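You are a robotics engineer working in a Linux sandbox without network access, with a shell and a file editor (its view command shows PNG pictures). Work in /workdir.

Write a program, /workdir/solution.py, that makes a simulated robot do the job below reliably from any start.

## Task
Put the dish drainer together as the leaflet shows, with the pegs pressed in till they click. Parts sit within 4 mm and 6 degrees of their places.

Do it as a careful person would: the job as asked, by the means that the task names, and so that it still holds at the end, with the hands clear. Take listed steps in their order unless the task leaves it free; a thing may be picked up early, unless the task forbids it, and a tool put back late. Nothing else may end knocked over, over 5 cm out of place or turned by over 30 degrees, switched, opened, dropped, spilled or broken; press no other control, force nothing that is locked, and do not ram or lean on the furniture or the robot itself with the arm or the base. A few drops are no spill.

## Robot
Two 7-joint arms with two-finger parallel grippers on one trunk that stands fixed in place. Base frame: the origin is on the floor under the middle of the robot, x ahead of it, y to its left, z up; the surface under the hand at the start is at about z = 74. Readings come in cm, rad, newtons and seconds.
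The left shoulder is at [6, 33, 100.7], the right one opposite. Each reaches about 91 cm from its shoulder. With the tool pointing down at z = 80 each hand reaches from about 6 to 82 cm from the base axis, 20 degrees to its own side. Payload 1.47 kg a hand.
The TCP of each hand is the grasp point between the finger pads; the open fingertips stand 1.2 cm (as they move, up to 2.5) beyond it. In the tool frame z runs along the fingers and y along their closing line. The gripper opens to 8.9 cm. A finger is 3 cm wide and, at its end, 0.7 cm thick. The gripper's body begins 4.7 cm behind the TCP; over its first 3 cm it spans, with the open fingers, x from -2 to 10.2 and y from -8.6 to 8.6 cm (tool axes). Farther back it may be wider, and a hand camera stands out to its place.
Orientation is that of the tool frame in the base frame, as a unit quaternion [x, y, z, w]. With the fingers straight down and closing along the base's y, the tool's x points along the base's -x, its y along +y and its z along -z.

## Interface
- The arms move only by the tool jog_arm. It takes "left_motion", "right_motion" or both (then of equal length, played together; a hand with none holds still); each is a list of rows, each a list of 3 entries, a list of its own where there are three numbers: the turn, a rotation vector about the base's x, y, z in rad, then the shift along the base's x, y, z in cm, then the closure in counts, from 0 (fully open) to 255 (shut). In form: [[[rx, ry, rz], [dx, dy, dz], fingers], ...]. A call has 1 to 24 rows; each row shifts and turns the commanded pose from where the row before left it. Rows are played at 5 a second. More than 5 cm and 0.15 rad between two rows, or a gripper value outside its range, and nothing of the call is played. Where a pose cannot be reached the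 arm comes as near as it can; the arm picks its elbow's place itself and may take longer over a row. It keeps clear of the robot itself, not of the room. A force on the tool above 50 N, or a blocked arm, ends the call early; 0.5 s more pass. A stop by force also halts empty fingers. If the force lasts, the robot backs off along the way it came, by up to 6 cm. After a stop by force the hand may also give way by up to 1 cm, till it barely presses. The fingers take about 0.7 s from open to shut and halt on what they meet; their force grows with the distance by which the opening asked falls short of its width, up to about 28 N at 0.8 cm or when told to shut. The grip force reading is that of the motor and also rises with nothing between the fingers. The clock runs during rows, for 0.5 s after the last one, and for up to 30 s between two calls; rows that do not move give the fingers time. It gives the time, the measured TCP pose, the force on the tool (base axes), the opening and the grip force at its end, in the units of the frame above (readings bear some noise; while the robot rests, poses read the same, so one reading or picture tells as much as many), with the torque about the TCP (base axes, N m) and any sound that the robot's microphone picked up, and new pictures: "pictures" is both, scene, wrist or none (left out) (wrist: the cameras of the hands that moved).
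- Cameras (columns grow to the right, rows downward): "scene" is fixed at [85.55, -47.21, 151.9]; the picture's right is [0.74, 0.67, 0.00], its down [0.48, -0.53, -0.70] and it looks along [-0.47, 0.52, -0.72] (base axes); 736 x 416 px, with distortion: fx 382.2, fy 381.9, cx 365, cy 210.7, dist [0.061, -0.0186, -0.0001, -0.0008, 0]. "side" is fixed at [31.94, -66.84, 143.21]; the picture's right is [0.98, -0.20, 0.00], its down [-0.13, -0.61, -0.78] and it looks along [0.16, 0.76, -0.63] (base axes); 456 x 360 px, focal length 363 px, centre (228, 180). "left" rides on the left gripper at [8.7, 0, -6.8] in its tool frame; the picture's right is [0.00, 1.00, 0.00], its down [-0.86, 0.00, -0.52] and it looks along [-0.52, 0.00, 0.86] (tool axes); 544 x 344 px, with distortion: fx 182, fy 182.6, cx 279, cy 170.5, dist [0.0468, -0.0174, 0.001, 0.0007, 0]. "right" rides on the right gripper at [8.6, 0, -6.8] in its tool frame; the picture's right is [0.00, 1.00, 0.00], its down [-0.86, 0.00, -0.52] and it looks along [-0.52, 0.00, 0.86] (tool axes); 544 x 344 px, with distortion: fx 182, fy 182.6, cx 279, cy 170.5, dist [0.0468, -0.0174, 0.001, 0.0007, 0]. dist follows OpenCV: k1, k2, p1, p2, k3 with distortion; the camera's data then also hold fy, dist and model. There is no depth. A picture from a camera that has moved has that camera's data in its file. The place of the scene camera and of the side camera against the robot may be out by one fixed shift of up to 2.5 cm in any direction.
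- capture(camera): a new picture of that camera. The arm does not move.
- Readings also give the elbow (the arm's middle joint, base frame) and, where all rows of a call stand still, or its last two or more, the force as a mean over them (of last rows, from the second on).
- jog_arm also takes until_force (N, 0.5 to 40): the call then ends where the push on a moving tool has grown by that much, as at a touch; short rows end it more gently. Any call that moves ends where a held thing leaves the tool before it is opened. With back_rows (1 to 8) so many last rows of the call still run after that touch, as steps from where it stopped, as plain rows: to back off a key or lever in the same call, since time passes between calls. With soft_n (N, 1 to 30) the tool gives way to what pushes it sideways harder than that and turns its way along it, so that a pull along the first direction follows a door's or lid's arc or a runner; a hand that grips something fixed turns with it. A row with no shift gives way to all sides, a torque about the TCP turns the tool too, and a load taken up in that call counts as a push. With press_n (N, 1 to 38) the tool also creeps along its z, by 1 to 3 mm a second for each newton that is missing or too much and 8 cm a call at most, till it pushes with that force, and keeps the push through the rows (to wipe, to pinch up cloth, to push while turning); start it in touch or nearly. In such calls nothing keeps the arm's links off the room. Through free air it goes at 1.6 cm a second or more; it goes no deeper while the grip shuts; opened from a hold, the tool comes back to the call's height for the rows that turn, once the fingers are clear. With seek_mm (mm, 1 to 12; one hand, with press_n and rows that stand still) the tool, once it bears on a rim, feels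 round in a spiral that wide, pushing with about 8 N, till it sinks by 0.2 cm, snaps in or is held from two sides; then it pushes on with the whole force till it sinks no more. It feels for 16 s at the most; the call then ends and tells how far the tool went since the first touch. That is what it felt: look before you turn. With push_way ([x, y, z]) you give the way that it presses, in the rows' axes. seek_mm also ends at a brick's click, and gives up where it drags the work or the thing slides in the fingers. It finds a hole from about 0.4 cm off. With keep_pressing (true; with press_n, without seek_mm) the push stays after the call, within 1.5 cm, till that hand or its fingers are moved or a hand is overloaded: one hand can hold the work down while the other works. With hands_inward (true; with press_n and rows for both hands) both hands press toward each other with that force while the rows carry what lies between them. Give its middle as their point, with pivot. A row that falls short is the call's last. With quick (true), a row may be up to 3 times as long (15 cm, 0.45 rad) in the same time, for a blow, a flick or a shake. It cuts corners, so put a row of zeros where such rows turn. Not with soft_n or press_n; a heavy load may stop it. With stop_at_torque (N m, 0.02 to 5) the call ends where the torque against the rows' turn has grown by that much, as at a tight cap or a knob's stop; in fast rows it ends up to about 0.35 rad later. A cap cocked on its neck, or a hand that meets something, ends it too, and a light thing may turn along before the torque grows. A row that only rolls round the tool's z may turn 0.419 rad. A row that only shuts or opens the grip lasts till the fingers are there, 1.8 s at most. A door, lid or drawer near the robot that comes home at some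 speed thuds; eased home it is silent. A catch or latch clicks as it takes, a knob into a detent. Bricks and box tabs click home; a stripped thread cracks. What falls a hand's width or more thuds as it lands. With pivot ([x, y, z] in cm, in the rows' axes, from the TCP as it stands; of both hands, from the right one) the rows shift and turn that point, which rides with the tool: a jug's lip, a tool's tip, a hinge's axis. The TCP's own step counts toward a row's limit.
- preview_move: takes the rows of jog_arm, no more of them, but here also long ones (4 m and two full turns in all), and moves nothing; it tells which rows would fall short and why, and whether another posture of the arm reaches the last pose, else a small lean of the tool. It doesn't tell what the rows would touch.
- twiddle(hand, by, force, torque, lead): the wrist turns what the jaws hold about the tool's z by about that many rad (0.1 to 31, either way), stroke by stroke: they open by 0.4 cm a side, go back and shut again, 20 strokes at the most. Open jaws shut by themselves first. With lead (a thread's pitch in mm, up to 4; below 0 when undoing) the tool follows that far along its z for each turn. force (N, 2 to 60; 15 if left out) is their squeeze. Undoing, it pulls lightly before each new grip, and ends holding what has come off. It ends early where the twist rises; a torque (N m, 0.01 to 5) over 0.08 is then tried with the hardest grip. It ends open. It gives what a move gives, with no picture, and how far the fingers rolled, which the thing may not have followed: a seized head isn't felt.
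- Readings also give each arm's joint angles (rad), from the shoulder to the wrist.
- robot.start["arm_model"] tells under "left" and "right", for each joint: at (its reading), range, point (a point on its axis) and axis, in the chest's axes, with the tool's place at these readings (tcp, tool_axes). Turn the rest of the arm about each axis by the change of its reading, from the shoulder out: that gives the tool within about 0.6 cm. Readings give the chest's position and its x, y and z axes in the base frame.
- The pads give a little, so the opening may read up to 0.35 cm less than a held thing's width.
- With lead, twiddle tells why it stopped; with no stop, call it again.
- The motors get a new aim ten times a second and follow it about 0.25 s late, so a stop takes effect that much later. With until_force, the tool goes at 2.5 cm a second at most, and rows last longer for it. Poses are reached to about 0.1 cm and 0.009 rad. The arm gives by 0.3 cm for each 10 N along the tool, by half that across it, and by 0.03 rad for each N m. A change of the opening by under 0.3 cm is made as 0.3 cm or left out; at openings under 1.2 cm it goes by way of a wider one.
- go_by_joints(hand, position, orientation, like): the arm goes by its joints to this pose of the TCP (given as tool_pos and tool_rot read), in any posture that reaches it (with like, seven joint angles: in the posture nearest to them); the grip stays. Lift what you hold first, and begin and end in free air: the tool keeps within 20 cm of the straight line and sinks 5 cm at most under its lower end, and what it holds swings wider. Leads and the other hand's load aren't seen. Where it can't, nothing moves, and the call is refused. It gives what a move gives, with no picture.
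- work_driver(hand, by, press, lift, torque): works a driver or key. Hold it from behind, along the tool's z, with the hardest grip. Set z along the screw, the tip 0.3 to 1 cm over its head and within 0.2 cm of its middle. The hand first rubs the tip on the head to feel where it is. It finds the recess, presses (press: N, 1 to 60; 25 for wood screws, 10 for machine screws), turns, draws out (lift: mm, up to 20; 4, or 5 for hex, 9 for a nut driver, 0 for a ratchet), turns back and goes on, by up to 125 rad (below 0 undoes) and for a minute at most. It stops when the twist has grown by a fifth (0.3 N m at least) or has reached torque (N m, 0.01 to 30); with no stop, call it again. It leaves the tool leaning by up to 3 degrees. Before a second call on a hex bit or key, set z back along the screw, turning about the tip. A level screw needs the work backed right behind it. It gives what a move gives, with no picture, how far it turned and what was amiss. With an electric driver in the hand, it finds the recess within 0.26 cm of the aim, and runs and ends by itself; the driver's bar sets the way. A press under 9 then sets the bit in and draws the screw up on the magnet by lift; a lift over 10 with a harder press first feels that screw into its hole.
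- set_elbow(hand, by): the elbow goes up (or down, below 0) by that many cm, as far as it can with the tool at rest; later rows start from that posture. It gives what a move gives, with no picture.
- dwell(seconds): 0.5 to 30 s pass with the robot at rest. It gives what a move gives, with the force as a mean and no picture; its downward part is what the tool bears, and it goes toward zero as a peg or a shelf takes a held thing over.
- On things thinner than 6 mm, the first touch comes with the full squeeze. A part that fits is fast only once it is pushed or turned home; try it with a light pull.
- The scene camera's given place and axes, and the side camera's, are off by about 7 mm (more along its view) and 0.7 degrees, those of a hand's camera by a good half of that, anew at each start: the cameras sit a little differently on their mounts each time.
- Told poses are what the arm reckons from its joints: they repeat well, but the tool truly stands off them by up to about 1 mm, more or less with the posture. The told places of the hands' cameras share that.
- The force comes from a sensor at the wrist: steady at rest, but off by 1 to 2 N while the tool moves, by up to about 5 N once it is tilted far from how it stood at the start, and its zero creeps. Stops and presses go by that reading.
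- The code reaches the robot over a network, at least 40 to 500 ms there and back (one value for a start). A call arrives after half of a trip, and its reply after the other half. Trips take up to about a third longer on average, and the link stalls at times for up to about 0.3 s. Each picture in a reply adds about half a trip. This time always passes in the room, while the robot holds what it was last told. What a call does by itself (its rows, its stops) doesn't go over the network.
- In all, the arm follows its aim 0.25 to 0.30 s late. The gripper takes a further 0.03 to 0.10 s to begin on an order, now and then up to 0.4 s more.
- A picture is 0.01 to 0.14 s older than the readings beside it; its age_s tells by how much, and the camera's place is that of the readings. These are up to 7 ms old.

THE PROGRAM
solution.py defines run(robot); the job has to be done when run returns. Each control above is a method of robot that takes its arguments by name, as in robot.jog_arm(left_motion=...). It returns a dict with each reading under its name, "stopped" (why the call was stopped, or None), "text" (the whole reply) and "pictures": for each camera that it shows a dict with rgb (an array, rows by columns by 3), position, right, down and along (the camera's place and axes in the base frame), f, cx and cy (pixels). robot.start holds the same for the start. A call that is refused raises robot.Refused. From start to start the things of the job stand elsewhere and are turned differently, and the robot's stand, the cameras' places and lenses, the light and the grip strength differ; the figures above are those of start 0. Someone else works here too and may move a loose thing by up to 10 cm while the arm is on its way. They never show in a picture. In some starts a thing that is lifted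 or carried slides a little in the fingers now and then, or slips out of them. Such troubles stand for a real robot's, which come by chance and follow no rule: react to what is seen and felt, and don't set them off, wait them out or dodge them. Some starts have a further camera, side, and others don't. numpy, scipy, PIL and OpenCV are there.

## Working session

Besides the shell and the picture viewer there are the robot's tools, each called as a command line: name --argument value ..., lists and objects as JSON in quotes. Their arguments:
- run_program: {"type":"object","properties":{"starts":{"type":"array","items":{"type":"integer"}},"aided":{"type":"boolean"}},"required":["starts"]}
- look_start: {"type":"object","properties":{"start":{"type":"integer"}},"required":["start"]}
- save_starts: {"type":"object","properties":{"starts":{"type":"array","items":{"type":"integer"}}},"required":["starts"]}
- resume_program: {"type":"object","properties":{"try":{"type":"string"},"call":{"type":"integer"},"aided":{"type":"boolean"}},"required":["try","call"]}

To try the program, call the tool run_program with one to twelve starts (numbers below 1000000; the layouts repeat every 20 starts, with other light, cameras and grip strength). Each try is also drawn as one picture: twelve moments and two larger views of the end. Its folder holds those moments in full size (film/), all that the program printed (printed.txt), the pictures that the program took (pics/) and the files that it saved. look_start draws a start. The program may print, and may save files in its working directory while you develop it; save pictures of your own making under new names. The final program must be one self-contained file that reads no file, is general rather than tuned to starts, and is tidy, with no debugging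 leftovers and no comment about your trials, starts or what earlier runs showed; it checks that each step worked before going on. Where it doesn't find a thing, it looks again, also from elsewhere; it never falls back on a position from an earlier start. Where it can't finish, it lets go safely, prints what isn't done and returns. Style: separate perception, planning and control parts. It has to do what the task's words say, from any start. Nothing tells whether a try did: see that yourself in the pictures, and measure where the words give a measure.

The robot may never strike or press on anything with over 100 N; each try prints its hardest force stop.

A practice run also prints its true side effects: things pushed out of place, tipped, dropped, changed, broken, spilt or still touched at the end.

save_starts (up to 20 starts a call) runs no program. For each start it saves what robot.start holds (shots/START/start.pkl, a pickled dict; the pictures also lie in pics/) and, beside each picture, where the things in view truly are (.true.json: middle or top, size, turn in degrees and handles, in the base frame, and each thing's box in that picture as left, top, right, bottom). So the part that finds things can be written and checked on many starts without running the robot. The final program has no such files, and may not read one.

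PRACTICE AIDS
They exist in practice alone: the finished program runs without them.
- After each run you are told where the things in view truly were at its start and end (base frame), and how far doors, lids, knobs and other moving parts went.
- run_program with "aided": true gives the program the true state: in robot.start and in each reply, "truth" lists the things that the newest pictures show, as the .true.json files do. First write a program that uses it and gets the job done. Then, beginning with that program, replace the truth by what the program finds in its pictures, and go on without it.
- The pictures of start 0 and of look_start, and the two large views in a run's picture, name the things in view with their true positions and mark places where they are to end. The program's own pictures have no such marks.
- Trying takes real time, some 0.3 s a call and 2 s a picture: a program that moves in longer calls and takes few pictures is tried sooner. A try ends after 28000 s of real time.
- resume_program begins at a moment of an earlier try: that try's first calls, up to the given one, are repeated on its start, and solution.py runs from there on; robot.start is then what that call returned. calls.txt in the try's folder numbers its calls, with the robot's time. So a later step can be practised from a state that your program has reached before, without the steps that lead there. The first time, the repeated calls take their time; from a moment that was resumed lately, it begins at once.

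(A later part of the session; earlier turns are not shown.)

```bash
cd /workdir; cat src/b_kit.py
```

```text
# ========================================================================= the kit and the gripper
# A part's frame has its origin in the middle of its underside, z up, and y the way the fingers close on it.

@dataclass(eq=False)
class Kind:
    name: str
    shade: str                  # what it looks like
    size: tuple                 # along x, y, z
    pieces: list                # convex pieces whose union gives the outline
    cloud: np.ndarray           # surface points, for clearance
    core: np.ndarray            # points within the outline, for searching
    turns: tuple                # turns about z that leave the part looking the same
    entry: float                # how far it sinks from first meeting its seat till it is home
    hold: tuple                 # the point that goes between the pads for fitting it
    width: float                # between the pads there
    depths: tuple               # how far the fingertips may pass that point, best first
    pinches: list               # (point, axis, width) wherever it can be gripped; the pads close along the axis,
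    rod: bool = False           # or across it if the part is a round rod

    @property
    def middle(self):
        return np.array([0, 0, self.size[2] / 2])


WALL = 0.28                     # of the cup and of the spout
WIRE_RADIUS = 0.3
HOOP_BEND = 2.0


def pinches(xs, ys, zs, axis, width):
    return [(point, np.eye(3)["xyz".index(axis)], width) for point in grid(xs, ys, zs)]


def prism(outline_xz, y_low, y_high):
    return np.array([(x, y, z) for x, z in outline_xz for y in (y_low, y_high)], float)


def hoop_kind(name, half_span, height):
    top, bend = height - WIRE_RADIUS, HOOP_BEND
    leg = [(half_span, 0, z) for z in span(0, top - bend, 0.5)[:-1]]
    arc = [(half_span - bend + bend * math.cos(a), 0, top - bend + bend * math.sin(a)) for a in span(0, math.pi / 2, 0.25)[:-1]]
    half = np.array(leg + arc + [(x, 0, top) for x in span(half_span - bend, 0, 0.5)])
    wire = np.r_[half, half[-2::-1] * (-1, 1, 1)]
    straight_bar = half_span - bend - 1.0
    return Kind(name, "chrome", (2 * (half_span + WIRE_RADIUS), 0.6, height), [wire],
                cloud=np.concatenate([wire + (0, y, z) for y, z in ((WIRE_RADIUS, 0), (-WIRE_RADIUS, 0), (0, WIRE_RADIUS))]),
                core=wire, turns=(0, 180), entry=1.9, hold=(0, 0, top), width=0.6, depths=(1.8, 1.4, 1.0), rod=True,
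                pinches=(pinches((-half_span, half_span), (0,), span(0.3, top - bend - 0.6, 0.9), "z", 0.6)
                         + pinches(span(-straight_bar, straight_bar, 1.3), (0,), (top,), "x", 0.6)))


def spout_kind():
    wall = [(-2.7, 0), (2.7, 0), (2.7, 0.9), (0.2, 2.05), (-2.7, 2.05)]
    ear = [(-2.7, 0), (-2.35, 0), (-2.35, 2.05), (-2.7, 2.05)]
    pieces = [grid((-2.7, 2.7), (-1.7, 1.7), (0, 0.3)), prism(wall, 1.4, 1.7), prism(wall, -1.7, -1.4),
              prism(ear, 1.4, 2.4), prism(ear, -2.4, -1.4)]
    cloud = grid(span(-2.7, 2.7, 0.45), span(-1.7, 1.7, 0.45), span(0, 2.1, 0.45))
    cloud = cloud[((abs(cloud[:, 1]) == 1.7) | (cloud[:, 2] == 0)) & (cloud[:, 2] < 2.35 - 0.46 * cloud[:, 0])]
    core = grid(span(-2.4, 2.4, 0.6), span(-1.4, 1.4, 0.7), (0.3, 1.0, 1.7))
    return Kind("spout", "green", (5.4, 4.8, 2.2), pieces, cloud=np.r_[cloud, grid((-2.7, -2.4), (-2.4, 2.4), span(0, 2.1, 0.45))],
                core=np.r_[core[core[:, 2] < 2.0 - 0.46 * core[:, 0]], grid((-2.5,), (-2.1, 2.1), (0.3, 1.0, 1.7))],
                turns=(0,), entry=2.3, hold=(0.3, 0, 1.3), width=3.4, depths=(1.0, 0.6, 0.2),
                pinches=(pinches((-0.4, 0.4, 1.2), (0,), (0.6, 1.2), "y", 3.4) + pinches((-0.4, 0.4, 1.2), (-1.55, 1.55), (1.3,), "y", WALL)
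                         + pinches((0,), (0,), (0.3,), "x", 5.4) + pinches((-1.2,), (-1.4, 1.4), (1.03,), "z", 2.05)
                         + pinches((-2.0, 2.0), (0,), (0.15,), "z", WALL)))


def cup_kind():
    corner = 0.55
    outline = np.concatenate([ring(corner, 0)[np.arange(4 * k, 4 * k + 5) % 16] + (sx * (4.45 - corner), sy * (2.75 - corner), 0)
                              for k, (sx, sy) in enumerate(((1, 1), (-1, 1), (-1, -1), (1, -1)))])
    return Kind("cup", "green", (9.0, 5.6, 9.5), [np.r_[outline, outline + 9.4 * UP]],
                cloud=box_skin((-4.5, 4.5), (-2.8, 2.8), (9.5, 0)), core=box_skin((-4.1, 4.1), (-2.4, 2.4), (0.4, 9.1), 1.0),
                turns=(0, 180), entry=1.6, hold=(0, 0, 7.8), width=5.6, depths=(1.6, 0.8),
                pinches=(pinches((-2.5, 0, 2.5), (0,), (1.7, 4.75, 7.8), "y", 5.6)
                         + pinches((-4.36, 4.36), (-0.6, 0, 0.6), (8.9,), "x", WALL) + pinches((-2.3, 2.3), (-2.66, 2.66), (8.9,), "y", WALL)))


def divider_kind():
    plate = [(-2.38, 0), (2.38, 0), (2.38, 8.9), (1.35, 9.45), (-1.35, 9.45), (-2.38, 8.9)]
    tab = [(-1.35, 8.0), (1.35, 8.0), (1.35, 10.85), (1.0, 11.15), (-1.0, 11.15), (-1.35, 10.85)]
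    return Kind("divider", "cream", (4.8, 0.3, 11.2), [prism(plate, -0.15, 0.15), prism(tab, -0.15, 0.15)],
                cloud=np.r_[box_skin((-2.4, 2.4), (-0.15, 0.15), (0, 9.0)), box_skin((-1.4, 1.4), (-0.15, 0.15), (9.0, 11.2))],
                core=np.r_[grid(span(-2.1, 2.1, 0.7), (0,), span(0.3, 8.7, 0.7)), grid(span(-1, 1, 0.7), (0,), (9.4, 10.1, 10.8))],
                turns=(0, 180), entry=9.2, hold=(0, 0, 10.3), width=0.3, depths=(1.3, 0.7, 0.3),
                pinches=(pinches((0,), (0,), span(0.8, 8.0, 1.2), "x", 4.76) + pinches((0,), (0,), (11.0,), "x", 2.7)
                         + pinches((-1.5, 1.5), (0,), (1.0, 4.5, 8.0), "y", 0.3) + pinches((0,), (0,), (0.9, 10.3), "y", 0.3)))


def peg_kind():
    pieces = [np.r_[ring(0.3, 0), ring(0.4, 0.15), ring(0.4, 1.7)],
              np.r_[ring(0.95, 1.6), ring(0.95, 1.85), ring(0.65, 2.3)],
              np.r_[ring(0.66, 1.7), ring(0.6, 10.8), ring(0.45, 11.2), ring(0.2, 11.4)]]
    return Kind("peg", "green", (1.9, 1.9, 11.4), pieces,
                cloud=np.concatenate([ring(0.65 if z > 1.5 else 0.4, z, 6) for z in span(0, 11.4, 0.6)] + [ring(0.95, 1.7, 10)]),
                core=np.concatenate([grid((0,), (0,), span(0.2, 11.2, 0.5)), ring(0.7, 1.8, 4)] + [ring(0.35, z, 3) for z in span(2.5, 10.5, 1)]),
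                turns=tuple(range(0, 360, 30)), entry=1.6, hold=(0, 0, 9.7), width=1.25, depths=(1.4,), rod=True,
                pinches=pinches((0,), (0,), span(4.0, 10.4, 1.1), "z", 1.25))


SPOUT, CUP, DIVIDER, PEG = spout_kind(), cup_kind(), divider_kind(), peg_kind()
TALL_HOOP, LOW_HOOP = hoop_kind("tall hoop", 5.5, 9.8), hoop_kind("low hoop", 3.8, 6.4)
HOOPS = (TALL_HOOP, LOW_HOOP)

# The drainer's base: its x points to the end with the notch and the cup's collar.
BASE_HALF = (16.0, 10.5)
BASE_FLOOR, BASE_RIM, COLLAR_TOP, BORE_TOP, SOCKET_TOP = 0.88, 3.2, 2.4, 2.6, 2.8
TALL_XS, LOW_XS, PEG_XS = (-13.5, -9.9, -6.3, -2.7), (0.9, 4.5), (-11.5, -3.0, 5.5)
HOOP_Y, PEG_Y, NOTCH_Y = 3.0, -7.47, -5.5
COLLAR = (11.2, 4.2)
BORES = np.r_[grid(TALL_XS, (HOOP_Y + 5.5, HOOP_Y - 5.5), (BORE_TOP,)),
              grid(LOW_XS, (HOOP_Y + 3.8, HOOP_Y - 3.8), (BORE_TOP,)), grid(PEG_XS, (PEG_Y,), (BORE_TOP,))]
BORE_RADII = np.array([0.36] * 12 + [0.46] * 3)

# The leaflet's steps: each part with its seat in the base's frame.
STEPS = ([(SPOUT, upright(17.9, NOTCH_Y, 1.0, 0))]
         + [(TALL_HOOP, upright(x, HOOP_Y, BASE_FLOOR, 90)) for x in TALL_XS]
         + [(LOW_HOOP, upright(x, HOOP_Y, BASE_FLOOR, 90)) for x in LOW_XS]
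         + [(CUP, upright(*COLLAR, BASE_FLOOR, 90)), (DIVIDER, upright(*COLLAR, 1.3, 0))]
         + [(PEG, upright(x, PEG_Y, 1.3, 0)) for x in PEG_XS])


def base_cloud():
    faces = ((BASE_HALF, (0, BASE_RIM)), (np.subtract(BASE_HALF, 0.42), (BASE_RIM - 0.6, BASE_RIM)))
    walls = np.concatenate([box_skin((-x, x), (-y, y), zs, 0.6, lid=False) for (x, y), zs in faces])
    walls = walls[(walls[:, 0] < 15.5) | (abs(walls[:, 1] - NOTCH_Y) > 1.8)]
    sockets = [ring(2.1 * radius, z, 8) + (x, y, 0) for (x, y, _), radius in zip(BORES, BORE_RADII) for z in (1.8, SOCKET_TOP)]
    collar = box_skin((-3.15, 3.15), (-4.85, 4.85), (1.6, COLLAR_TOP), 0.6, lid=False) + (*COLLAR, 0)
    return np.concatenate([walls, collar] + sockets)


BASE_CLOUD = base_cloud()


def rectangle_marks(centre, half, z, corner, step):
    """Rows of a point on a level rectangle's sides, away from the corners, and the outward direction there."""
    marks = []
    for axis, sign in itertools.product((0, 1), (1, -1)):
        out, along = sign * np.eye(3)[axis], np.eye(3)[1 - axis]
        marks += [((*centre, z) + half[axis] * out + t * along, out)
                  for t in span(corner - half[1 - axis], half[1 - axis] - corner, step)]
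    return np.array(marks)


# The light top faces of the rim and of the collar.
RIM_LINE, COLLAR_LINE = ((0, 0), (15.82, 10.28), BASE_RIM + 0.05), (COLLAR, (3.05, 4.75), COLLAR_TOP)
BASE_LINES = np.r_[rectangle_marks(*RIM_LINE, 1.5, 1.0), rectangle_marks(*COLLAR_LINE, 0.9, 1.0)]
BASE_LINES = BASE_LINES[(BASE_LINES[:, 0, 0] < 15.5) | (abs(BASE_LINES[:, 0, 1] - NOTCH_Y) > 3.2)]
BASE_GLINTS = np.concatenate([rectangle_marks(*line, 0.2, 0.3)[:, 0] for line in (RIM_LINE, COLLAR_LINE)]
                             + [ring(radius + 0.2, 0.1, 10) + bore for bore, radius in zip(BORES, BORE_RADII)])

# The two boards that the parts come on: x along the long side, pointing away from the robot.
BOARD_HALF, BOARD_TOP = (15.0, 11.5), 0.9
BOARD_EDGES = rectangle_marks((0, 0), BOARD_HALF, BOARD_TOP, 0.8, 1.0)
HOOP_SLOTS = [upright(x, y, BOARD_TOP, 0) for x in (-7.6, 7.6) for y in (-7.5, 0, 7.5)]
DIVIDER_SLOT = upright(-9.97, -5.5, BOARD_TOP, 90)
PEG_HOLDERS = [upright(11.02, y, BOARD_TOP + 0.2, 0) for y in (8.0, 1.5, -5.0)]
HOOP_RAILS = np.concatenate([carry(slot, box_skin((-6.7, 6.7), (-0.9, 0.9), (0, 2.4), 0.7)) for slot in HOOP_SLOTS])
CUP_BOARD_HOLDERS = np.concatenate([carry(DIVIDER_SLOT, box_skin((-2.8, 2.8), (-0.7, 0.7), (0, 2.5)))]
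                                   + [carry(holder, box_skin((-0.9, 0.9), (-0.9, 0.9), (0, 1.8))) for holder in PEG_HOLDERS])

# The leaflet leans back from its foot; x points away from the robot.
LEAFLET_CLOUD = np.array([(0.59 * s, y, 0.81 * s) for s in span(0, 33, 1.0) for y in span(-21.5, 21.5, 1.0)])
LEAFLET_TILES = [np.array([(0.59 * s, y, 0.81 * s) for s in (low, low + 6) for y in (left, left + 7.5)])
                 for low in range(-1, 30, 6) for left in np.arange(-22.5, 22, 7.5)]

LEAFLET_HEIGHT, PARTS_HEIGHT = 27.0, 12.6

FULL_OPENING = 8.9
CAMERA_IN_TOOL = np.array([8.65, 0.0, -6.8])
CAMERA_LEAN = 31.0
WRIST_SWEEP = np.r_[ring(12.5, -21, 12), ring(12.5, -28, 12)]      # the wrist joint stands off the tool's axis, to any side


def fingertip(opening):
    """How far the fingertips stand beyond the TCP."""
    return math.sqrt(5.2 ** 2 - (opening / 2 - 1) ** 2) - 2.7


def gripper_boxes(opening):
    """The hand as boxes in the tool frame."""
    inner, tip = opening / 2, fingertip(opening)
    knee = np.array([inner + 1.4, tip - 4.6])
    corner = np.array([np.interp(opening, (0.7, 4.6, 8.9), values) for values in ((5.7, 7.3, 8.8), (-4.0, -5.3, -7.3))])
    side = [((-1.5, inner, -5.0), (1.5, inner + 0.72, tip)), ((-1.1, inner, -5.0), (1.1, inner + 1.4, tip - 1.3))]
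    for k in range(6):
        (y0, z0), y1 = knee + (corner - knee) * k / 6, knee[0] + (corner[0] - knee[0]) * (k + 1) / 6
        side.append(((-1.5, y0 - 0.7 * (k == 0), -9.0), (1.5, y1, z0)))
    other = [((low[0], -high[1], low[2]), (high[0], -low[1], high[2])) for low, high in side]
    body = [((-2.4, -5.4, -8.0), (2.4, 5.4, -4.7)), ((-3.8, -5.4, -19.0), (3.8, 5.4, -8.0)),
            ((-6.2, -1.6, -13.3), (-3.0, 1.6, -7.6)), ((-5.5, -5.5, -32.0), (5.5, 5.5, -19.0)),
            ((3.5, -1.0, -13.2), (8.0, 1.0, -9.0)), ((7.0, -1.8, -10.7), (10.9, 1.8, -6.3))]
    return np.array(side + other + body)


def hand_cloud(opening):
    """Points on the hand's surface in the tool frame, close together on the fingers."""
    return np.concatenate([box_skin(*box.T, 0.6 if box[1, 2] > -2 else 1.5) for box in gripper_boxes(opening)])


def sits_in(kind, pose):
    """True if a part with this pose in its seat's frame is home."""
    offset = carry(pose, kind.middle) - kind.middle
    askew = tilt_of(pose) if kind is PEG else angle_between(pose, np.eye(4))
    beside_groove = kind is DIVIDER and abs(carry(pose, kind.hold)[1]) > 0.35
    return norm(offset[:2]) < 0.45 and offset[2] < 0.25 and askew < 7 and not beside_groove


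@dataclass(eq=False)
class Part:
    kind: Kind
    pose: np.ndarray
    seat: np.ndarray = None     # its pose in the base's frame, once it is fitted
    in_holder: bool = False

    @property
    def centre(self):
        return carry(self.pose, self.kind.middle)

    @property
    def astray(self):
        """True for a loose part that doesn't stand as it was laid out."""
        return self.seat is None and not self.in_holder and (self.kind not in (CUP, SPOUT) or tilt_of(self.pose) > 30)


@dataclass
class World:
    """What is known of the work table. A part that a hand holds isn't among the parts."""
    table: float = 74.0
    unknown: float = LEAFLET_HEIGHT     # how high things that haven't been found yet may stand
    base: np.ndarray = None
    hoop_board: np.ndarray = None
    cup_board: np.ndarray = None
    leaflet: np.ndarray = None
    parts: list = field(default_factory=list)

    def move_base(self, pose):
        self.base = self.flat(pose)
        for part in self.seated():
            part.pose = self.base @ part.seat

    def flat(self, pose):
        return upright(*pose[:2, 3], self.table, yaw_of(pose))

    def seated(self):
        return [part for part in self.parts if part.seat is not None]

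    def loose(self, *kinds):
        return [part for part in self.parts if part.seat is None and part.kind in kinds]

    def free_bores(self):
        feet = [carry(part.seat, foot) for part in self.seated() if part.kind in (PEG, *HOOPS)
                for foot in (part.kind.pieces[0][0], part.kind.pieces[0][-1])]
        return [k for k, bore in enumerate(BORES) if all(norm((foot - bore)[:2]) > 1 for foot in feet)]

    def empty_holders(self):
        """(the kinds that it is for, pose) of each holder in which no part is known to stand."""
        holders = ([(HOOPS, self.hoop_board @ slot) for slot in HOOP_SLOTS] + [((DIVIDER,), self.cup_board @ DIVIDER_SLOT)]
                   + [((PEG,), self.cup_board @ holder) for holder in PEG_HOLDERS])
        return [(kinds, pose) for kinds, pose in holders if all(gap(part.pose, pose) > 3 for part in self.parts if part.in_holder)]

    def floor(self, points, margin=0.0):
        """Height of the surface under each point, or within the margin beside it."""
        height = np.full(len(points), self.table)
        for pose, half, top in ((self.hoop_board, BOARD_HALF, BOARD_TOP), (self.cup_board, BOARD_HALF, BOARD_TOP),
                                (self.base, BASE_HALF, BASE_FLOOR)):
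            if pose is not None:
                height[np.all(abs(carry(inv(pose), points)[:, :2]) < np.add(half, margin), axis=1)] = self.table + top
        return height

    def rested(self, kind, pose):
        """The pose, raised if the part would else reach into the surface under it."""
        points = carry(pose, kind.cloud)
        return raised(pose, np.clip(np.sort(self.floor(points) - points[:, 2])[-4], 0, 0.3))

    def open_steps(self):
        return [(kind, seat) for kind, seat in STEPS
                if not any(part.kind is kind and gap(part.seat, seat) < 0.1 for part in self.seated())]

    def add_found(self, kind, pose):
        """Takes note of a part that was missing. It counts as fitted if it has fallen right into a seat."""
        for seat in (seat @ turn("z", angle) for step, seat in self.open_steps() if step is kind for angle in kind.turns):
            if sits_in(kind, inv(self.base @ seat) @ pose):
                self.parts.append(Part(kind, self.base @ seat, seat))
                return
        self.parts.append(Part(kind, self.rested(kind, pose)))

    def lookalikes(self, kind, but=()):
        """Points on the known things that could be taken for a part of this kind."""
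        things = [(part.pose, part.kind.cloud) for part in self.parts if part.kind.shade == kind.shade and part not in but]
        things += [(self.base, BASE_GLINTS)] if kind in HOOPS else []
        return np.concatenate([carry(pose, cloud) for pose, cloud in things] + [np.zeros((0, 3))])

    def part_cloud(self, but=()):
        return np.concatenate([carry(part.pose, part.kind.cloud) for part in self.parts if part not in but] + [np.zeros((1, 3))])

    def obstacles(self, but=()):
        things = [(self.hoop_board, HOOP_RAILS), (self.cup_board, CUP_BOARD_HOLDERS), (self.leaflet, LEAFLET_CLOUD), (self.base, BASE_CLOUD)]
        return np.concatenate([carry(pose, cloud) for pose, cloud in things if pose is not None] + [self.part_cloud(but)])
```

```bash
cd /workdir; cat src/f_job.py
```

```text
# ========================================================================================= the job

def facing_like(pose, earlier):
    """A rectangle's pose, turned half round if that is more like its earlier one."""
    return pose if earlier is None or angle_between(pose, earlier) < 90 else pose @ turn("z", 180)


def lean_of(hoop, pose):
    """By how many degrees a fitted hoop that is seen at `pose` leans along its y, judged by its bar."""
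    _, y, z = carry(inv(hoop.pose) @ pose, hoop.kind.hold)
    return math.degrees(math.atan2(y, z - 1))


class Lookout:
    """Takes the hands' cameras to where they can see, and keeps the world up to date."""
    # For the left hand, and mirrored for the right: the place looked at, the camera's azimuth and its slant.
    OVERVIEWS = [[((50, 33), 0, -10), ((58, 3), 0, -20), ((48, 20), -90, -5)],
                 [((45, 45), 20, 0), ((48, 8), -45, -10), ((66, 18), 0, -25)]]
    SWEEPS = [grid((38, 60), range(-60, 61, 24)), grid((32, 50, 68), range(-48, 49, 24))]       # the places looked at in a search

    def __init__(self, world, arms):
        self.world, self.arms = world, arms
        self.hints = []             # places where missing parts were last known to be
        self.sweeps = itertools.cycle(self.SWEEPS)
        self.disagreement = None    # between the working hand's and the watching hand's camera on where the base is

    def park(self, arm):
        if not arm.parked:
            arm.travel(shift(24, 52 * arm.side, self.world.table + 34) @ tool_down(45 * arm.side), Terrain(self.world))
            arm.parked = True

    def go(self, arm, goal):
        """Moves one arm, after the other has made room."""
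        terrain = Terrain(self.world)
        self.park(arm.other)
        arm.untwist(terrain)
        return arm.travel(goal, terrain)

    def tour(self, arm, poses):
        if poses and angle_between(arm.pose, poses[-1]) < angle_between(arm.pose, poses[0]):
            poses = poses[::-1]
        views = []
        for pose in poses:
            self.go(arm, pose)
            views.append(arm.look())
        return views

    def around(self, arm, targets, distance, count, slants=(20,)):
        return self.tour(arm, viewpoints(arm, Terrain(self.world), arm.body, targets, distance, count, slants))

    def nearest(self, point):
        return min(self.arms.values(), key=lambda arm: norm(arm.shoulder[:2] - point[:2]))

    def missing(self):
        """The kinds of which a part is neither known to be on the table nor in a hand."""
        known = [part.kind for part in self.world.parts] + [arm.load for arm in self.arms.values()]
        kinds = [kind for kind, _ in STEPS]
        return [kind for kind in dict.fromkeys(kinds) if known.count(kind) < kinds.count(kind)]

    def survey(self):
        """Finds the base, the boards, the leaflet and the loose parts anew."""
        world = self.world
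        world.unknown = LEAFLET_HEIGHT
        base, boards = self.overview()
        self.hints += [part.centre for part in world.parts if part.seat is None and not part.in_holder]
        world.parts, world.unknown = world.seated(), PARTS_HEIGHT
        world.move_base(facing_like(base, world.base))
        arms = list(self.arms.values())[::-1]
        for arm in arms:
            if not arm.camera.calibrated:
                self.calibrate(arm)
            elif arm is arms[0]:
                tag('rebase')  #DBG
                self.measure_base(arm, self.around(arm, [carry(world.base, (0, 0, 2))], 24, 3), (1.5, 1.0, 0.5, 0.25))
            for board in boards:
                if self.nearest(board[:3, 3]) is arm:
                    self.inspect_board(arm, board)
        if world.hoop_board is None or world.cup_board is None:
            raise Trouble("the two boards couldn't be told apart")
        world.unknown = 0
        dbg_world(world)  #DBG

    def overview(self):
        """The rough poses of the base and of the boards."""
        world, views = self.world, []
        for spots in self.OVERVIEWS:
            tag('over')  #DBG
            for arm in self.arms.values():
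                poses = [looking_at((x, y * arm.side, world.table), 46, azimuth * arm.side, off) for (x, y), azimuth, off in spots]
                views += self.tour(arm, [Terrain(world).hover(pose, arm.body) for pose in poses])
                learn_table([view for view in views if view.camera is arm.camera], world.table)
            survey = Survey(views, world.table, *WORK_AREA, 1.0, 22)
            bases, boards = find_rectangles(survey, "base", BASE_HALF, 2, 1), find_rectangles(survey, "wood", BOARD_HALF, 1, 2)
            world.leaflet = find_leaflet(views, world.table)
            if bases and len(boards) == 2 and world.leaflet is not None:
                break
        if not bases or len(boards) < 2:
            raise Trouble("the base and the two boards weren't all found")
        return bases[0], boards

    def calibrate(self, arm):
        world, views = self.world, []
        for count in (7, 5):
            tag('calib')  #DBG
            views += self.around(arm, carry(world.base, [(5, 0, 2), (-5, 0, 2)]), 22, count, (20, 45, -8))
            base = calibrate(views, orient_base(views, world.base))
            if base is not None:
                world.move_base(base)
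                return
        raise Trouble(f"the {arm.hand} camera couldn't be calibrated on the base")

    def inspect_board(self, arm, board):
        """Measures a board, tells which of the two it is, and finds its parts."""
        world = self.world
        tag('board')  #DBG
        views = self.around(arm, [carry(board, (0, 0, 3))], 32, 5, (15, 25))
        fit = fit_board(views, board)
        dbg('board', fit.matched, fit.sought, fit.pose[:3, 3], yaw_of(fit.pose))  #DBG
        if fit.share < 0.4:
            raise Trouble("a board isn't where it was")
        board = world.flat(fit.pose)
        if world.cup_board is None:
            ways = [pose for pose in (board, board @ turn("z", 180)) if len(parts_in_holders(views, pose, [PEG], PEG_HOLDERS)) > 1]
        else:
            ways = [facing_like(board, world.cup_board)] if gap(board, world.cup_board) < 15 else []
        if not ways:
            world.hoop_board = board
            world.parts += parts_in_holders(views, board, HOOPS, HOOP_SLOTS)
            return
        world.cup_board = board = ways[0]
        world.parts += parts_in_holders(views, board, [PEG], PEG_HOLDERS) + parts_in_holders(views, board, [DIVIDER], [DIVIDER_SLOT])
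        for kind in (CUP, SPOUT):
            fit = find_free(views, world, kind, board[:2, 3], 27) if kind in self.missing() else None
            if fit and (kind is SPOUT or mouth_contrast(views, fit.pose, None) > 0):
                world.parts.append(Part(kind, fit.pose))

    def check_holders(self, views, spot):
        """Finds the parts that have dropped back into the holders near a place."""
        world = self.world
        for kinds, holder in world.empty_holders():
            kinds = [kind for kind in kinds if kind in self.missing()]
            for part in parts_in_holders(views, holder, kinds, [np.eye(4)]) if kinds and norm((holder[:3, 3] - spot)[:2]) < 14 else ():
                fit = fit_upright(views, part.kind, part.pose, world.part_cloud())
                dbg_part(' in holder', part, fit)  #DBG
                if fit.share > 0.55 and fit.matched > 30:
                    world.parts.append(replace(part, pose=fit.pose))

    def check_cup(self, spot):
        """Finds the divider if it has got into the fitted cup near a place."""
        world = self.world
        for cup in world.seated():
            if cup.kind is CUP and DIVIDER in self.missing() and norm((cup.centre - spot)[:2]) < 14:
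                tag('cup')  #DBG
                mouth = carry(cup.pose, (0, 0, CUP.size[2] - 1))
                fit = find_in_cup(self.around(self.nearest(mouth), [mouth], 18, 5, (15, 30)), cup.pose, world.obstacles())
                if fit:
                    world.add_found(DIVIDER, fit.pose)

    def search_near(self, spot, distance=27):
        """Looks about a place on the table for the parts that are missing, however they lie."""
        world = self.world
        spot = np.r_[np.clip(spot[:2], (32, -66), (72, 66)), world.table + 2]
        world.unknown = PARTS_HEIGHT
        tag('search')  #DBG
        views = self.around(self.nearest(spot), [spot], distance, 6, (15, 35))
        if norm(spot - world.base[:3, 3]) < 22:
            self.measure_base(self.nearest(spot), views, (1.5, 1.0, 0.5, 0.25))
        self.check_holders(views, spot)
        self.check_cup(spot)
        for kind in sorted(self.missing(), key=lambda kind: -np.prod(kind.size)):
            while kind in self.missing() and len(views) > 2:
                fit = find_anyhow(views, world, kind, spot, 22)
                if fit.share < 0.5:
                    break
                centre = carry(fit.pose, kind.middle)
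                tag('close')  #DBG
                close = self.around(self.nearest(centre), [centre], 20, 6, (45, 20))
                fit = find_anyhow(close + views * (len(close) < 4), world, kind, centre, 10)
                if fit.share < (0.62 if kind.shade == "green" else 0.72) or fit.matched < 60:
                    break
                world.add_found(kind, fit.pose)
        world.unknown = 0

    def search(self, needed):
        """Looks for missing parts at the hinted places, and then, with free hands, all over the table for the needed kind."""
        start, just_lost = (self.hints or [self.world.base[:3, 3]])[-1], bool(self.hints)
        while self.hints and self.missing():
            self.search_near(self.hints.pop())
        self.hints = []
        if needed not in self.missing() or any(arm.load for arm in self.arms.values()) or self.world.loose(needed) and not just_lost:
            return
        for spot in sorted(next(self.sweeps), key=lambda spot: norm(spot - start[:2])):
            if needed in self.missing():
                self.search_near(spot, 30 if abs(spot[1]) < 50 else 38)

    def measure_part(self, part, views):
        """Updates a loose part's pose from close views."""
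        world, kind = self.world, part.kind
        if part.seat is not None:
            return
        if part.in_holder:
            fit = fit_upright(views, kind, part.pose, world.part_cloud([part]))
        else:
            views = [view.without(world.lookalikes(kind, [part])) for view in views]
            fit = fit_free(views, world, kind, part.pose, world.obstacles([part]), (0.6, 0.3) if part.astray else (1.2, 0.6, 0.3))
        dbg_part(' part', part, fit)  #DBG
        latest = part_marks(views[-1], kind, fit.pose, 0.25, world.obstacles([part]), -1 if part.astray else kind.size[2] - 3)
        gone = latest.sought > 60 and latest.matched(fit.pose) < 0.1 * latest.sought
        dbg('   latest', latest.matched(fit.pose), latest.sought)  #DBG
        if gone or fit.share < 0.38 or fit.matched < 11:
            raise Trouble(f"the {kind.name} isn't where it was")
        part.pose = world.rested(kind, fit.pose) if part.astray else fit.pose

    def fit_base(self, arm, views, reaches=(1.0, 0.5, 0.25)):
        """The base's Fit in some views, in which the arm's load may be in the way."""
        world, load = self.world, arm.load and carry(arm.held, arm.load.cloud)
        return fit_base(views, world.base, world.free_bores(), world.part_cloud(), load, reaches)

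    def measure_base(self, arm, views, reaches=(1.0, 0.5, 0.25)):
        world, fit = self.world, self.fit_base(arm, views, reaches)
        dbg(' base', D['tag'], fit.matched, fit.sought, (inv(world.base) @ fit.pose)[:3, 3], round(yaw_of(inv(world.base) @ fit.pose), 2), fit.doubt[2:], dbg_base(fit.pose))  #DBG
        if fit.share < 0.45 or fit.matched < 15:
            raise Trouble("the base isn't where it was")
        world.move_base(fit.pose)

    def post_watcher(self, arm):
        """Brings the other hand's camera to where it sees the arm's load from the side, if there is such a place."""
        terrain, self.disagreement = Terrain(self.world), None
        pose = watching(arm.other, terrain, arm, carry(arm.pose @ arm.held, arm.load.middle))
        dbg(' watcher', None if pose is None else (pose[:3, 3], round(180 - tilt_of(pose))))  #DBG
        if pose is not None:
            arm.other.travel(pose, terrain)

    def side_views(self, arm):
        """What the other hand's camera sees of the arm's work, if it is watching. It also notices if the base has been pushed."""
        world = self.world
        if arm.other.parked:
            return []
        view = arm.other.look().without_hand(arm.pose, gripper_boxes(arm.opening))
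        view.tool = arm.pose
        if self.disagreement is not None:
            view = view.moved(self.disagreement)
        fit = self.fit_base(arm, [view])
        dbg('  side base', fit.matched, fit.sought, (inv(world.base) @ fit.pose)[:3, 3], dbg_base(fit.pose))  #DBG
        if fit.share > 0.5 and fit.matched > 30:
            if self.disagreement is None:
                self.disagreement = world.base @ inv(fit.pose)
                return [view.moved(self.disagreement)]
            if norm(carry(fit.pose, BORES) - carry(world.base, BORES), axis=1).max() > 0.15:
                world.move_base(fit.pose)
        return [view]

    def measure_load(self, arm, own, others=()):
        """Updates how the part sits in the hand."""
        world, kind, into_tool = self.world, arm.load, inv(arm.pose)
        others = [view.without(world.lookalikes(kind)).moved(into_tool) for view in others]
        fit = fit_in_hand(own.moved(into_tool), others, kind, arm.held, arm.hold.pivot(kind), carry(into_tool, world.obstacles()))
        dbg_held(arm, fit)  #DBG
        arm.hold = replace(arm.hold, tool_in_part=inv(fit.pose))

    def measure_offered(self, giver, views):
        """The pose of the giver's load as the other hand's camera sees it."""
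        kind, pose = giver.load, giver.pose @ giver.held
        views = [view.without_hand(giver.pose, gripper_boxes(giver.opening)) for view in views]
        pivot = giver.hold.pivot(kind)
        fits = [fit_part(views, kind, pose, pivot, (0.02, 0.02, 0.02, 0.2, 0.2, 0.2), (0.5, 0.3, 0.2))]
        if fits[0].share < 0.75:
            changes = [turn("y", pitch) for pitch in range(-75, 76, 15)] + [turn("x", roll) for roll in range(-80, 81, 10) if kind in HOOPS]
            fits += [fit_part(views, kind, pose @ pivot @ change @ inv(pivot), pivot, (0.15, 0.15, 0.03, 0.7, 0.2, 0.7), (1.3, 0.8, 0.5, 0.3, 0.2))
                     for change in changes]
        fit = max(fits, key=lambda fit: fit.matched * fit.share)
        dbg(' offered', len(views), fit.matched, fit.sought, len(fits), offset_between(kind, fit.pose, pose), brief(kind, fit.pose))  #DBG
        if fit.share < 0.6 or fit.matched * fit.share < 6:
            raise Trouble(f"the {kind.name} can't be made out in the {giver.hand} hand")
< truncated lines 276-332 >
...backs < self.MOST_SETBACKS:
            actions += 1
            try:
                self.catch_up()
                if world.open_steps():
                    self.advance(*world.open_steps()[0])
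                else:
                    self.check_result()
                    finished = True
            except Slip as slip:
                print(f"Searching, as {slip}.")
                dbg_trouble(self, slip)  #DBG
                self.lookout.hints.append(slip.place)
            except Trouble as trouble:
                print(f"Looking again, as {trouble}.")
                dbg_trouble(self, trouble)  #DBG
                self.surveyed = False
                planner.setbacks += 1
            if len(world.open_steps()) < fewest:
                actions, fewest, planner.setbacks = 0, len(world.open_steps()), 0
        self.finish()

    def catch_up(self):
        """Brings what is known of the table up to date."""
        if not self.surveyed:
            self.lookout.survey()
            self.surveyed = True
        if self.world.open_steps():
            self.lookout.search(self.world.open_steps()[0][0])

    def check_result(self):
        """Inspects the finished drainer, and stands up the tall hoops that lean."""
        for _ in range(3):
            leaning = [(part, pose) for part, pose in self.lookout.inspect_drainer() if part.kind is TALL_HOOP and abs(lean_of(part, pose)) > 2.8]
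            plans = [(part, pose, self.planner.level_pick(part)) for part, pose in leaning]
            if not any(plan for _, _, plan in plans):
                return
            for part, pose, plan in plans:
                if plan:
                    self.straighten(plan.arm, plan.hold, part, pose)

    def finish(self):
        """Frees and clears the hands, and tells what is left undone."""
        for action, arm in itertools.product((self.put_away, self.lookout.park), self.arms.values()):
            try:
                action(arm)
            except Trouble as trouble:
                print(f"While clearing the hands, {trouble}.")
        undone = [kind.name for kind, _ in self.world.open_steps()]
        print("Not fitted: " + ", ".join(undone) if undone else "All parts are fitted.")

    def advance(self, kind, seat):
        """Takes the next action toward one of the leaflet's steps."""
        arm = next((arm for arm in self.arms.values() if arm.load), None)
        if arm is None:
            return self.fetch(kind, seat)
        if arm.load is not kind:
            return self.put_away(arm)
        target = self.planner.best_target(arm, alike(kind, self.world.base @ seat)) if arm.hold.fitting else None
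        if target is None:
            return self.hand_over(arm, seat)
        return self.insert(arm, inv(self.world.base) @ target)

    def fetch(self, kind, seat):
        """Takes up a part for the seat, or clears something out of its way."""
        if not self.world.loose(kind):
            self.planner.setbacks += 3      # the whole table has been searched
            raise Trouble(f"the {kind.name} wasn't found")
        move = self.planner.next_move(kind, seat)
        if move is None:
            raise Trouble(f"the {kind.name} can't be brought to its place")
        part, plan = move
        self.take(part, plan)
        if plan.target is not None:
            self.put_down(plan.arm, plan.target)

    def take(self, part, plan):
        """Picks the part up."""
        arm, hold, kind, lookout = plan.arm, plan.hold, part.kind, self.lookout
        dbg_step(self, part, plan)  #DBG
        views = []
        if part.astray or part.seat is None and kind in (CUP, SPOUT, DIVIDER):
            tag('see')  #DBG
            views = lookout.around(arm, [part.centre], 17, 3, (30,))
            lookout.measure_part(part, views)

        def before(distance):
            return shift(*(distance * hold.way(part.pose))) @ part.pose @ hold.tool_in_part

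        terrain, body = Terrain(self.world), hand_body(plan.opening)
        clear = next((distance for distance in range(4, 20) if terrain.lift(before(distance), body) == 0), 20)
        arm.open_to(plan.opening)
        if not lookout.go(arm, before(clear)):
            raise Trouble(f"the hand didn't get to the {kind.name}")
        tag('pre')  #DBG
        views.append(arm.look())
        lookout.measure_part(part, views)
        arm.settle(before(clear), tolerance=0.15)
        on_floor = over_floor(self.world, before(0), hold.width) < 0.3 and not hold.fitting
        try:
            if arm.slide(before(0.5 * on_floor)[:3, 3] - arm.pose[:3, 3], 0.6, until_force=4):
                raise Trouble(f"the hand met something on its way to the {kind.name}")
            tag('at')  #DBG
            views.append(arm.look())
            lookout.measure_part(part, views)
            arm.settle(before(0.5 * on_floor), tolerance=0.06)
            if on_floor:
                arm.open_to(min(plan.opening, hold.width + 1.4))        # the fingertips reach farther as they shut
                arm.feel_down(1.3, step=0.1)
                dbg(' floor', over_floor(self.world, arm.pose, arm.opening), arm.reading('contact_force'))  #DBG
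            arm.grip(kind, gripped(hold, inv(arm.pose) @ part.pose), plan.opening)
        except Trouble:
            arm.slide(clear * hold.way(part.pose), 1.5)
            raise
        way_out = self.planner.way_out(part, hold) if part.astray else np.zeros(3)
        self.world.parts.remove(part)
        tag('lift')  #DBG
        if way_out.any():
            dbg(' way out', way_out)  #DBG
            arm.slide(way_out, 0.5, until_force=8)
        arm.slide((3.5 if part.seat is None else kind.entry + 2) * UP, 0.7)
        lookout.measure_load(arm, arm.look())

    def hand_over(self, giver, seat):
        """Passes the load to the other hand, which takes it with a better hold; puts it down if that can't be done."""
        kind, planner = giver.load, self.planner
        fitting = {arm: planner.fitting_holds(arm, kind, seat) for arm in self.arms.values()}
        for _ in range(4):
            plan = planner.hand_over(giver, giver.hold, kind, fitting)
            if plan is None:
                break
            dbg_hand(giver, plan)  #DBG
            try:
                return self.pass_on(giver, plan)
            except Slip:
                raise
            except Trouble as trouble:
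                print(f"Offering it anew, as {trouble}.")
                dbg_trouble(self, trouble)  #DBG
                planner.setbacks += 0.5
        self.put_away(giver)

    def pass_on(self, giver, plan):
        kind, taker, hold, lookout, terrain = giver.load, plan.arm, plan.hold, self.lookout, Terrain(self.world)
        tag('give')  #DBG
        lookout.go(giver, plan.target @ giver.hold.tool_in_part)
        taker.open_to(plan.opening)
        expected, views = giver.pose @ giver.held, []
        for pose in taking_views(taker, giver, terrain, expected, hold):
            taker.travel(pose, terrain)
            views.append(taker.look())
        pose = lookout.measure_offered(giver, views)
        if offset_between(kind, pose, expected) > 2 or next(open_beside(giver.hold, kind, [hold], 0.25), None) is None:
            raise Trouble(f"the {kind.name} has shifted in the {giver.hand} hand")
        try:
            for distance in (4, 0):
                if taker.follow(straight(taker.pose, pose @ hold.tool_in_part @ shift(z=-distance), 0.8), until_force=4):
                    raise Trouble("the hands met")
                tag('take')  #DBG
                views.append(taker.look())
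                pose = lookout.measure_offered(giver, views)
            taker.settle(pose @ hold.tool_in_part, tolerance=0.06)
            taker.grip(kind, gripped(hold, inv(taker.pose) @ pose), plan.opening)
        except Trouble:
            taker.back_off(HAND_OVER_WAY)
            raise
        giver.open_to(giver.hold.release)
        giver.back_off(HAND_OVER_WAY)
        tag('taken')  #DBG
        lookout.measure_load(taker, taker.look(), [giver.look().without_hand(taker.pose, gripper_boxes(taker.opening))])

    def let_go(self, arm, part):
        """Leaves the load where it is, as `part`."""
        hold = arm.hold
        arm.open_to(hold.release)
        self.world.parts.append(part)
        arm.slide(5 * hold.way(part.pose), 1.0)

    def slot_in(self, arm, target):
        """Lets the load down into a slot of its board. True if it went in."""
        self.lookout.go(arm, raised(target @ arm.hold.tool_in_part, 3.5))
        self.lookout.measure_load(arm, arm.look())
        for across in (0, 0.15, -0.15, 0.3, -0.3, 0.45, -0.45):
            arm.slide(0.6 * UP)
            arm.settle(raised(target, 2.3) @ shift(y=across) @ arm.hold.tool_in_part, arm.held[:3, 3])
            arm.feel_down(2.8)
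            dbg_in(arm, target, f'slot {across}')  #DBG
            if self.height(arm, target) < 0.7:
                return True
        return False

    def put_down(self, arm, target):
        """Sets the load down on a free spot or in a slot."""
        part = Part(arm.load, target)
        if any(gap(target, slot) < 0.1 for slot in self.planner.slots(arm.load)):
            part.in_holder = self.slot_in(arm, target)
        else:
            self.lookout.go(arm, raised(target @ arm.hold.tool_in_part, 1.5))
            arm.feel_down(3.5)
        self.let_go(arm, part)
        if part.astray:
            self.world.parts.remove(part)
            self.lookout.search_near(part.centre)

    def put_away(self, arm):
        """Frees the hand."""
        if arm.load:
            target = self.planner.resting_place(arm)
            if target is None:
                raise Trouble(f"there is no place to put the {arm.load.name} down")
            self.put_down(arm, target)

    @staticmethod
    def height(arm, target):
        return (arm.pose @ arm.held)[2, 3] - target[2, 3]

    def peck(self, arm, target, offset, seek):
        """Lets the load down from a little beside the target. True if it went in."""
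        kind = arm.load
        if not arm.settle(shift(*offset) @ raised(target, kind.entry + 0.5) @ arm.hold.tool_in_part, arm.held[:3, 3]):
            return False
        arm.feel_down(min(kind.entry + 1.0, 2.9))
        dbg_in(arm, target, offset)  #DBG
        if seek and self.height(arm, target) > kind.entry - 0.6:
            arm.seek()
            dbg_in(arm, target, 'seek')  #DBG
        if kind is DIVIDER and self.height(arm, target) < kind.entry - 1.0:
            arm.feel_down(self.height(arm, target) + 0.5, step=0.4)
            dbg_in(arm, target, 'on')  #DBG
        touch = self.height(arm, target)
        if 0.2 < touch < kind.entry + {PEG: 0.3, SPOUT: -0.8}.get(kind, -0.15):
            arm.feel_down(touch + 0.3, force=8, step=0.15)
            dbg_in(arm, target, 'push')  #DBG
        if kind is PEG:     # it stops short of the target till it is pressed
            return self.height(arm, target) < max(0.8, touch - 0.45)
        beside_groove = kind is DIVIDER and abs((inv(target) @ arm.pose @ arm.held)[1, 3]) > 0.3
        return self.height(arm, target) < (0.32 if kind is CUP else 0.55) and not beside_groove

    def press(self, arm, target):
        """Presses a peg till it clicks."""
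        for force in (16, 22, 28):
            arm.feel_down(self.height(arm, target) + 1.0, force=force, step=0.1)
            dbg_in(arm, target, force)  #DBG
            if self.link.readings.get("heard") or self.height(arm, target) < 0.1:
                return
        raise Trouble("the peg didn't click")

    def insert(self, arm, seat):
        """Puts the load into its seat."""
        world, lookout = self.world, self.lookout
        rounds = [[((0, 0), arm.load is CUP)] + [(offset, False) for offset in self.INNER_PECKS],
                  [((0, 0), True)] + [(offset, False) for offset in self.OUTER_PECKS]]
        for pecks in rounds:
            self.aim(arm, seat)
            for offset, seek in pecks:
                if self.peck(arm, world.base @ seat, offset, seek):
                    return self.fasten(arm, seat)
                arm.slide((showing_height(arm.load) - self.height(arm, world.base @ seat)) * UP, 0.7)
                tag('near')  #DBG
                lookout.measure_load(arm, arm.look(), lookout.side_views(arm))
        arm.hold = replace(arm.hold, fitting=False)
        raise Trouble(f"the {arm.load.name} doesn't go into its seat")

    def aim(self, arm, seat):
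        """Measures the base and the load, and brings the load close over its seat, with the other hand watching."""
        world, lookout = self.world, self.lookout
        tag('hover')  #DBG
        views = lookout.tour(arm, [view_of_base(arm, Terrain(world), arm.body, world.base, world.base @ seat @ arm.hold.tool_in_part)])
        lookout.measure_base(arm, views)
        lookout.measure_load(arm, views[0])
        lookout.go(arm, raised(world.base @ seat @ arm.hold.tool_in_part, showing_height(arm.load)))
        tag('near')  #DBG
        lookout.post_watcher(arm)
        views.append(arm.look())
        lookout.measure_base(arm, views)
        lookout.measure_load(arm, views[1], lookout.side_views(arm))

    def fasten(self, arm, seat):
        """Presses the load home where that is needed, lets go, and checks that it stays."""
        world, kind = self.world, arm.load
        if kind is PEG:
            self.press(arm, world.base @ seat)
        part = Part(kind, world.base @ seat, seat)
        self.let_go(arm, part)
        tag('out')  #DBG
        pose = self.lookout.confirm(arm, part, [arm.look(), *self.lookout.side_views(arm)])
        if kind in HOOPS:
            self.straighten(arm, arm.hold, part, pose)

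    def straighten(self, arm, hold, part, pose):
        """Stands up a hoop, seen at `pose`, for as long as it leans in its bores."""
        bias = 0.0
        for step in (0.1, 0.1, 0.07, 0.07, 0.05):
            if abs(lean_of(part, pose)) < 1.8:
                break
            bias -= math.copysign(step, lean_of(part, pose))
            dbg('== straighten', bias)  #DBG
            self.nip(arm, hold, part, carry(part.pose, part.kind.hold + np.array([0, bias, 0])))
            pose = self.lookout.confirm(arm, part, [arm.look(), *self.lookout.side_views(arm)])

    def nip(self, arm, hold, part, point):
        """Closes the fingertips on a hoop's bar so as to bring it to `point`, and lets go again."""
        pads = (0, 0, fingertip(part.kind.width) - 1.0)
        tool = frame((part.pose @ hold.tool_in_part)[:3, :3], point) @ inv(shift(*pads))
        above = shift(*(4 * hold.way(part.pose))) @ tool
        arm.open_to(3.0)
        if gap(arm.pose, above) > 3:
            self.lookout.go(arm, above)
        if arm.settle(above, tolerance=0.15) and arm.settle(tool, pads):
            arm.open_to(0)
            arm.open_to(hold.release)
        arm.slide(5.5 * hold.way(part.pose), 1.0)


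def run(robot):
    Job(robot).run()
```

```bash
cd /workdir; ls runs/041_start51 runs/041_start51/film; ls runs/041_start51/pics | tail -5; ls runs/041_start51/pics | wc -l; tail -5 runs/041_start51/calls.txt | cut -c1-200; ls runs | tail -15
```

```text
runs/041_start51:
calls.txt
film
film.png
pics
printed.txt
solution.py

runs/041_start51/film:
00_0s.png
01_55s.png
02_111s.png
03_184s.png
04_291s.png
05_454s.png
06_734s.png
07_905s.png
08_1121s.png
09_1383s.png
10_1706s.png
11_2040s.png
992_right.png
994_right.json
994_right.png
996_right.json
996_right.png
736
1207 2024.2 s capture
1208 2026.8 s jog_arm
1209 2027.0 s capture
1210 2038.8 s jog_arm
1211 2040.2 s jog_arm
036_start33
037_start33
038_start33
039_start33
040_start201
041_start50
041_start51
041_start52
041_start53
041_start54
041_start55
041_start56
041_start57
041_start58
041_start59
```

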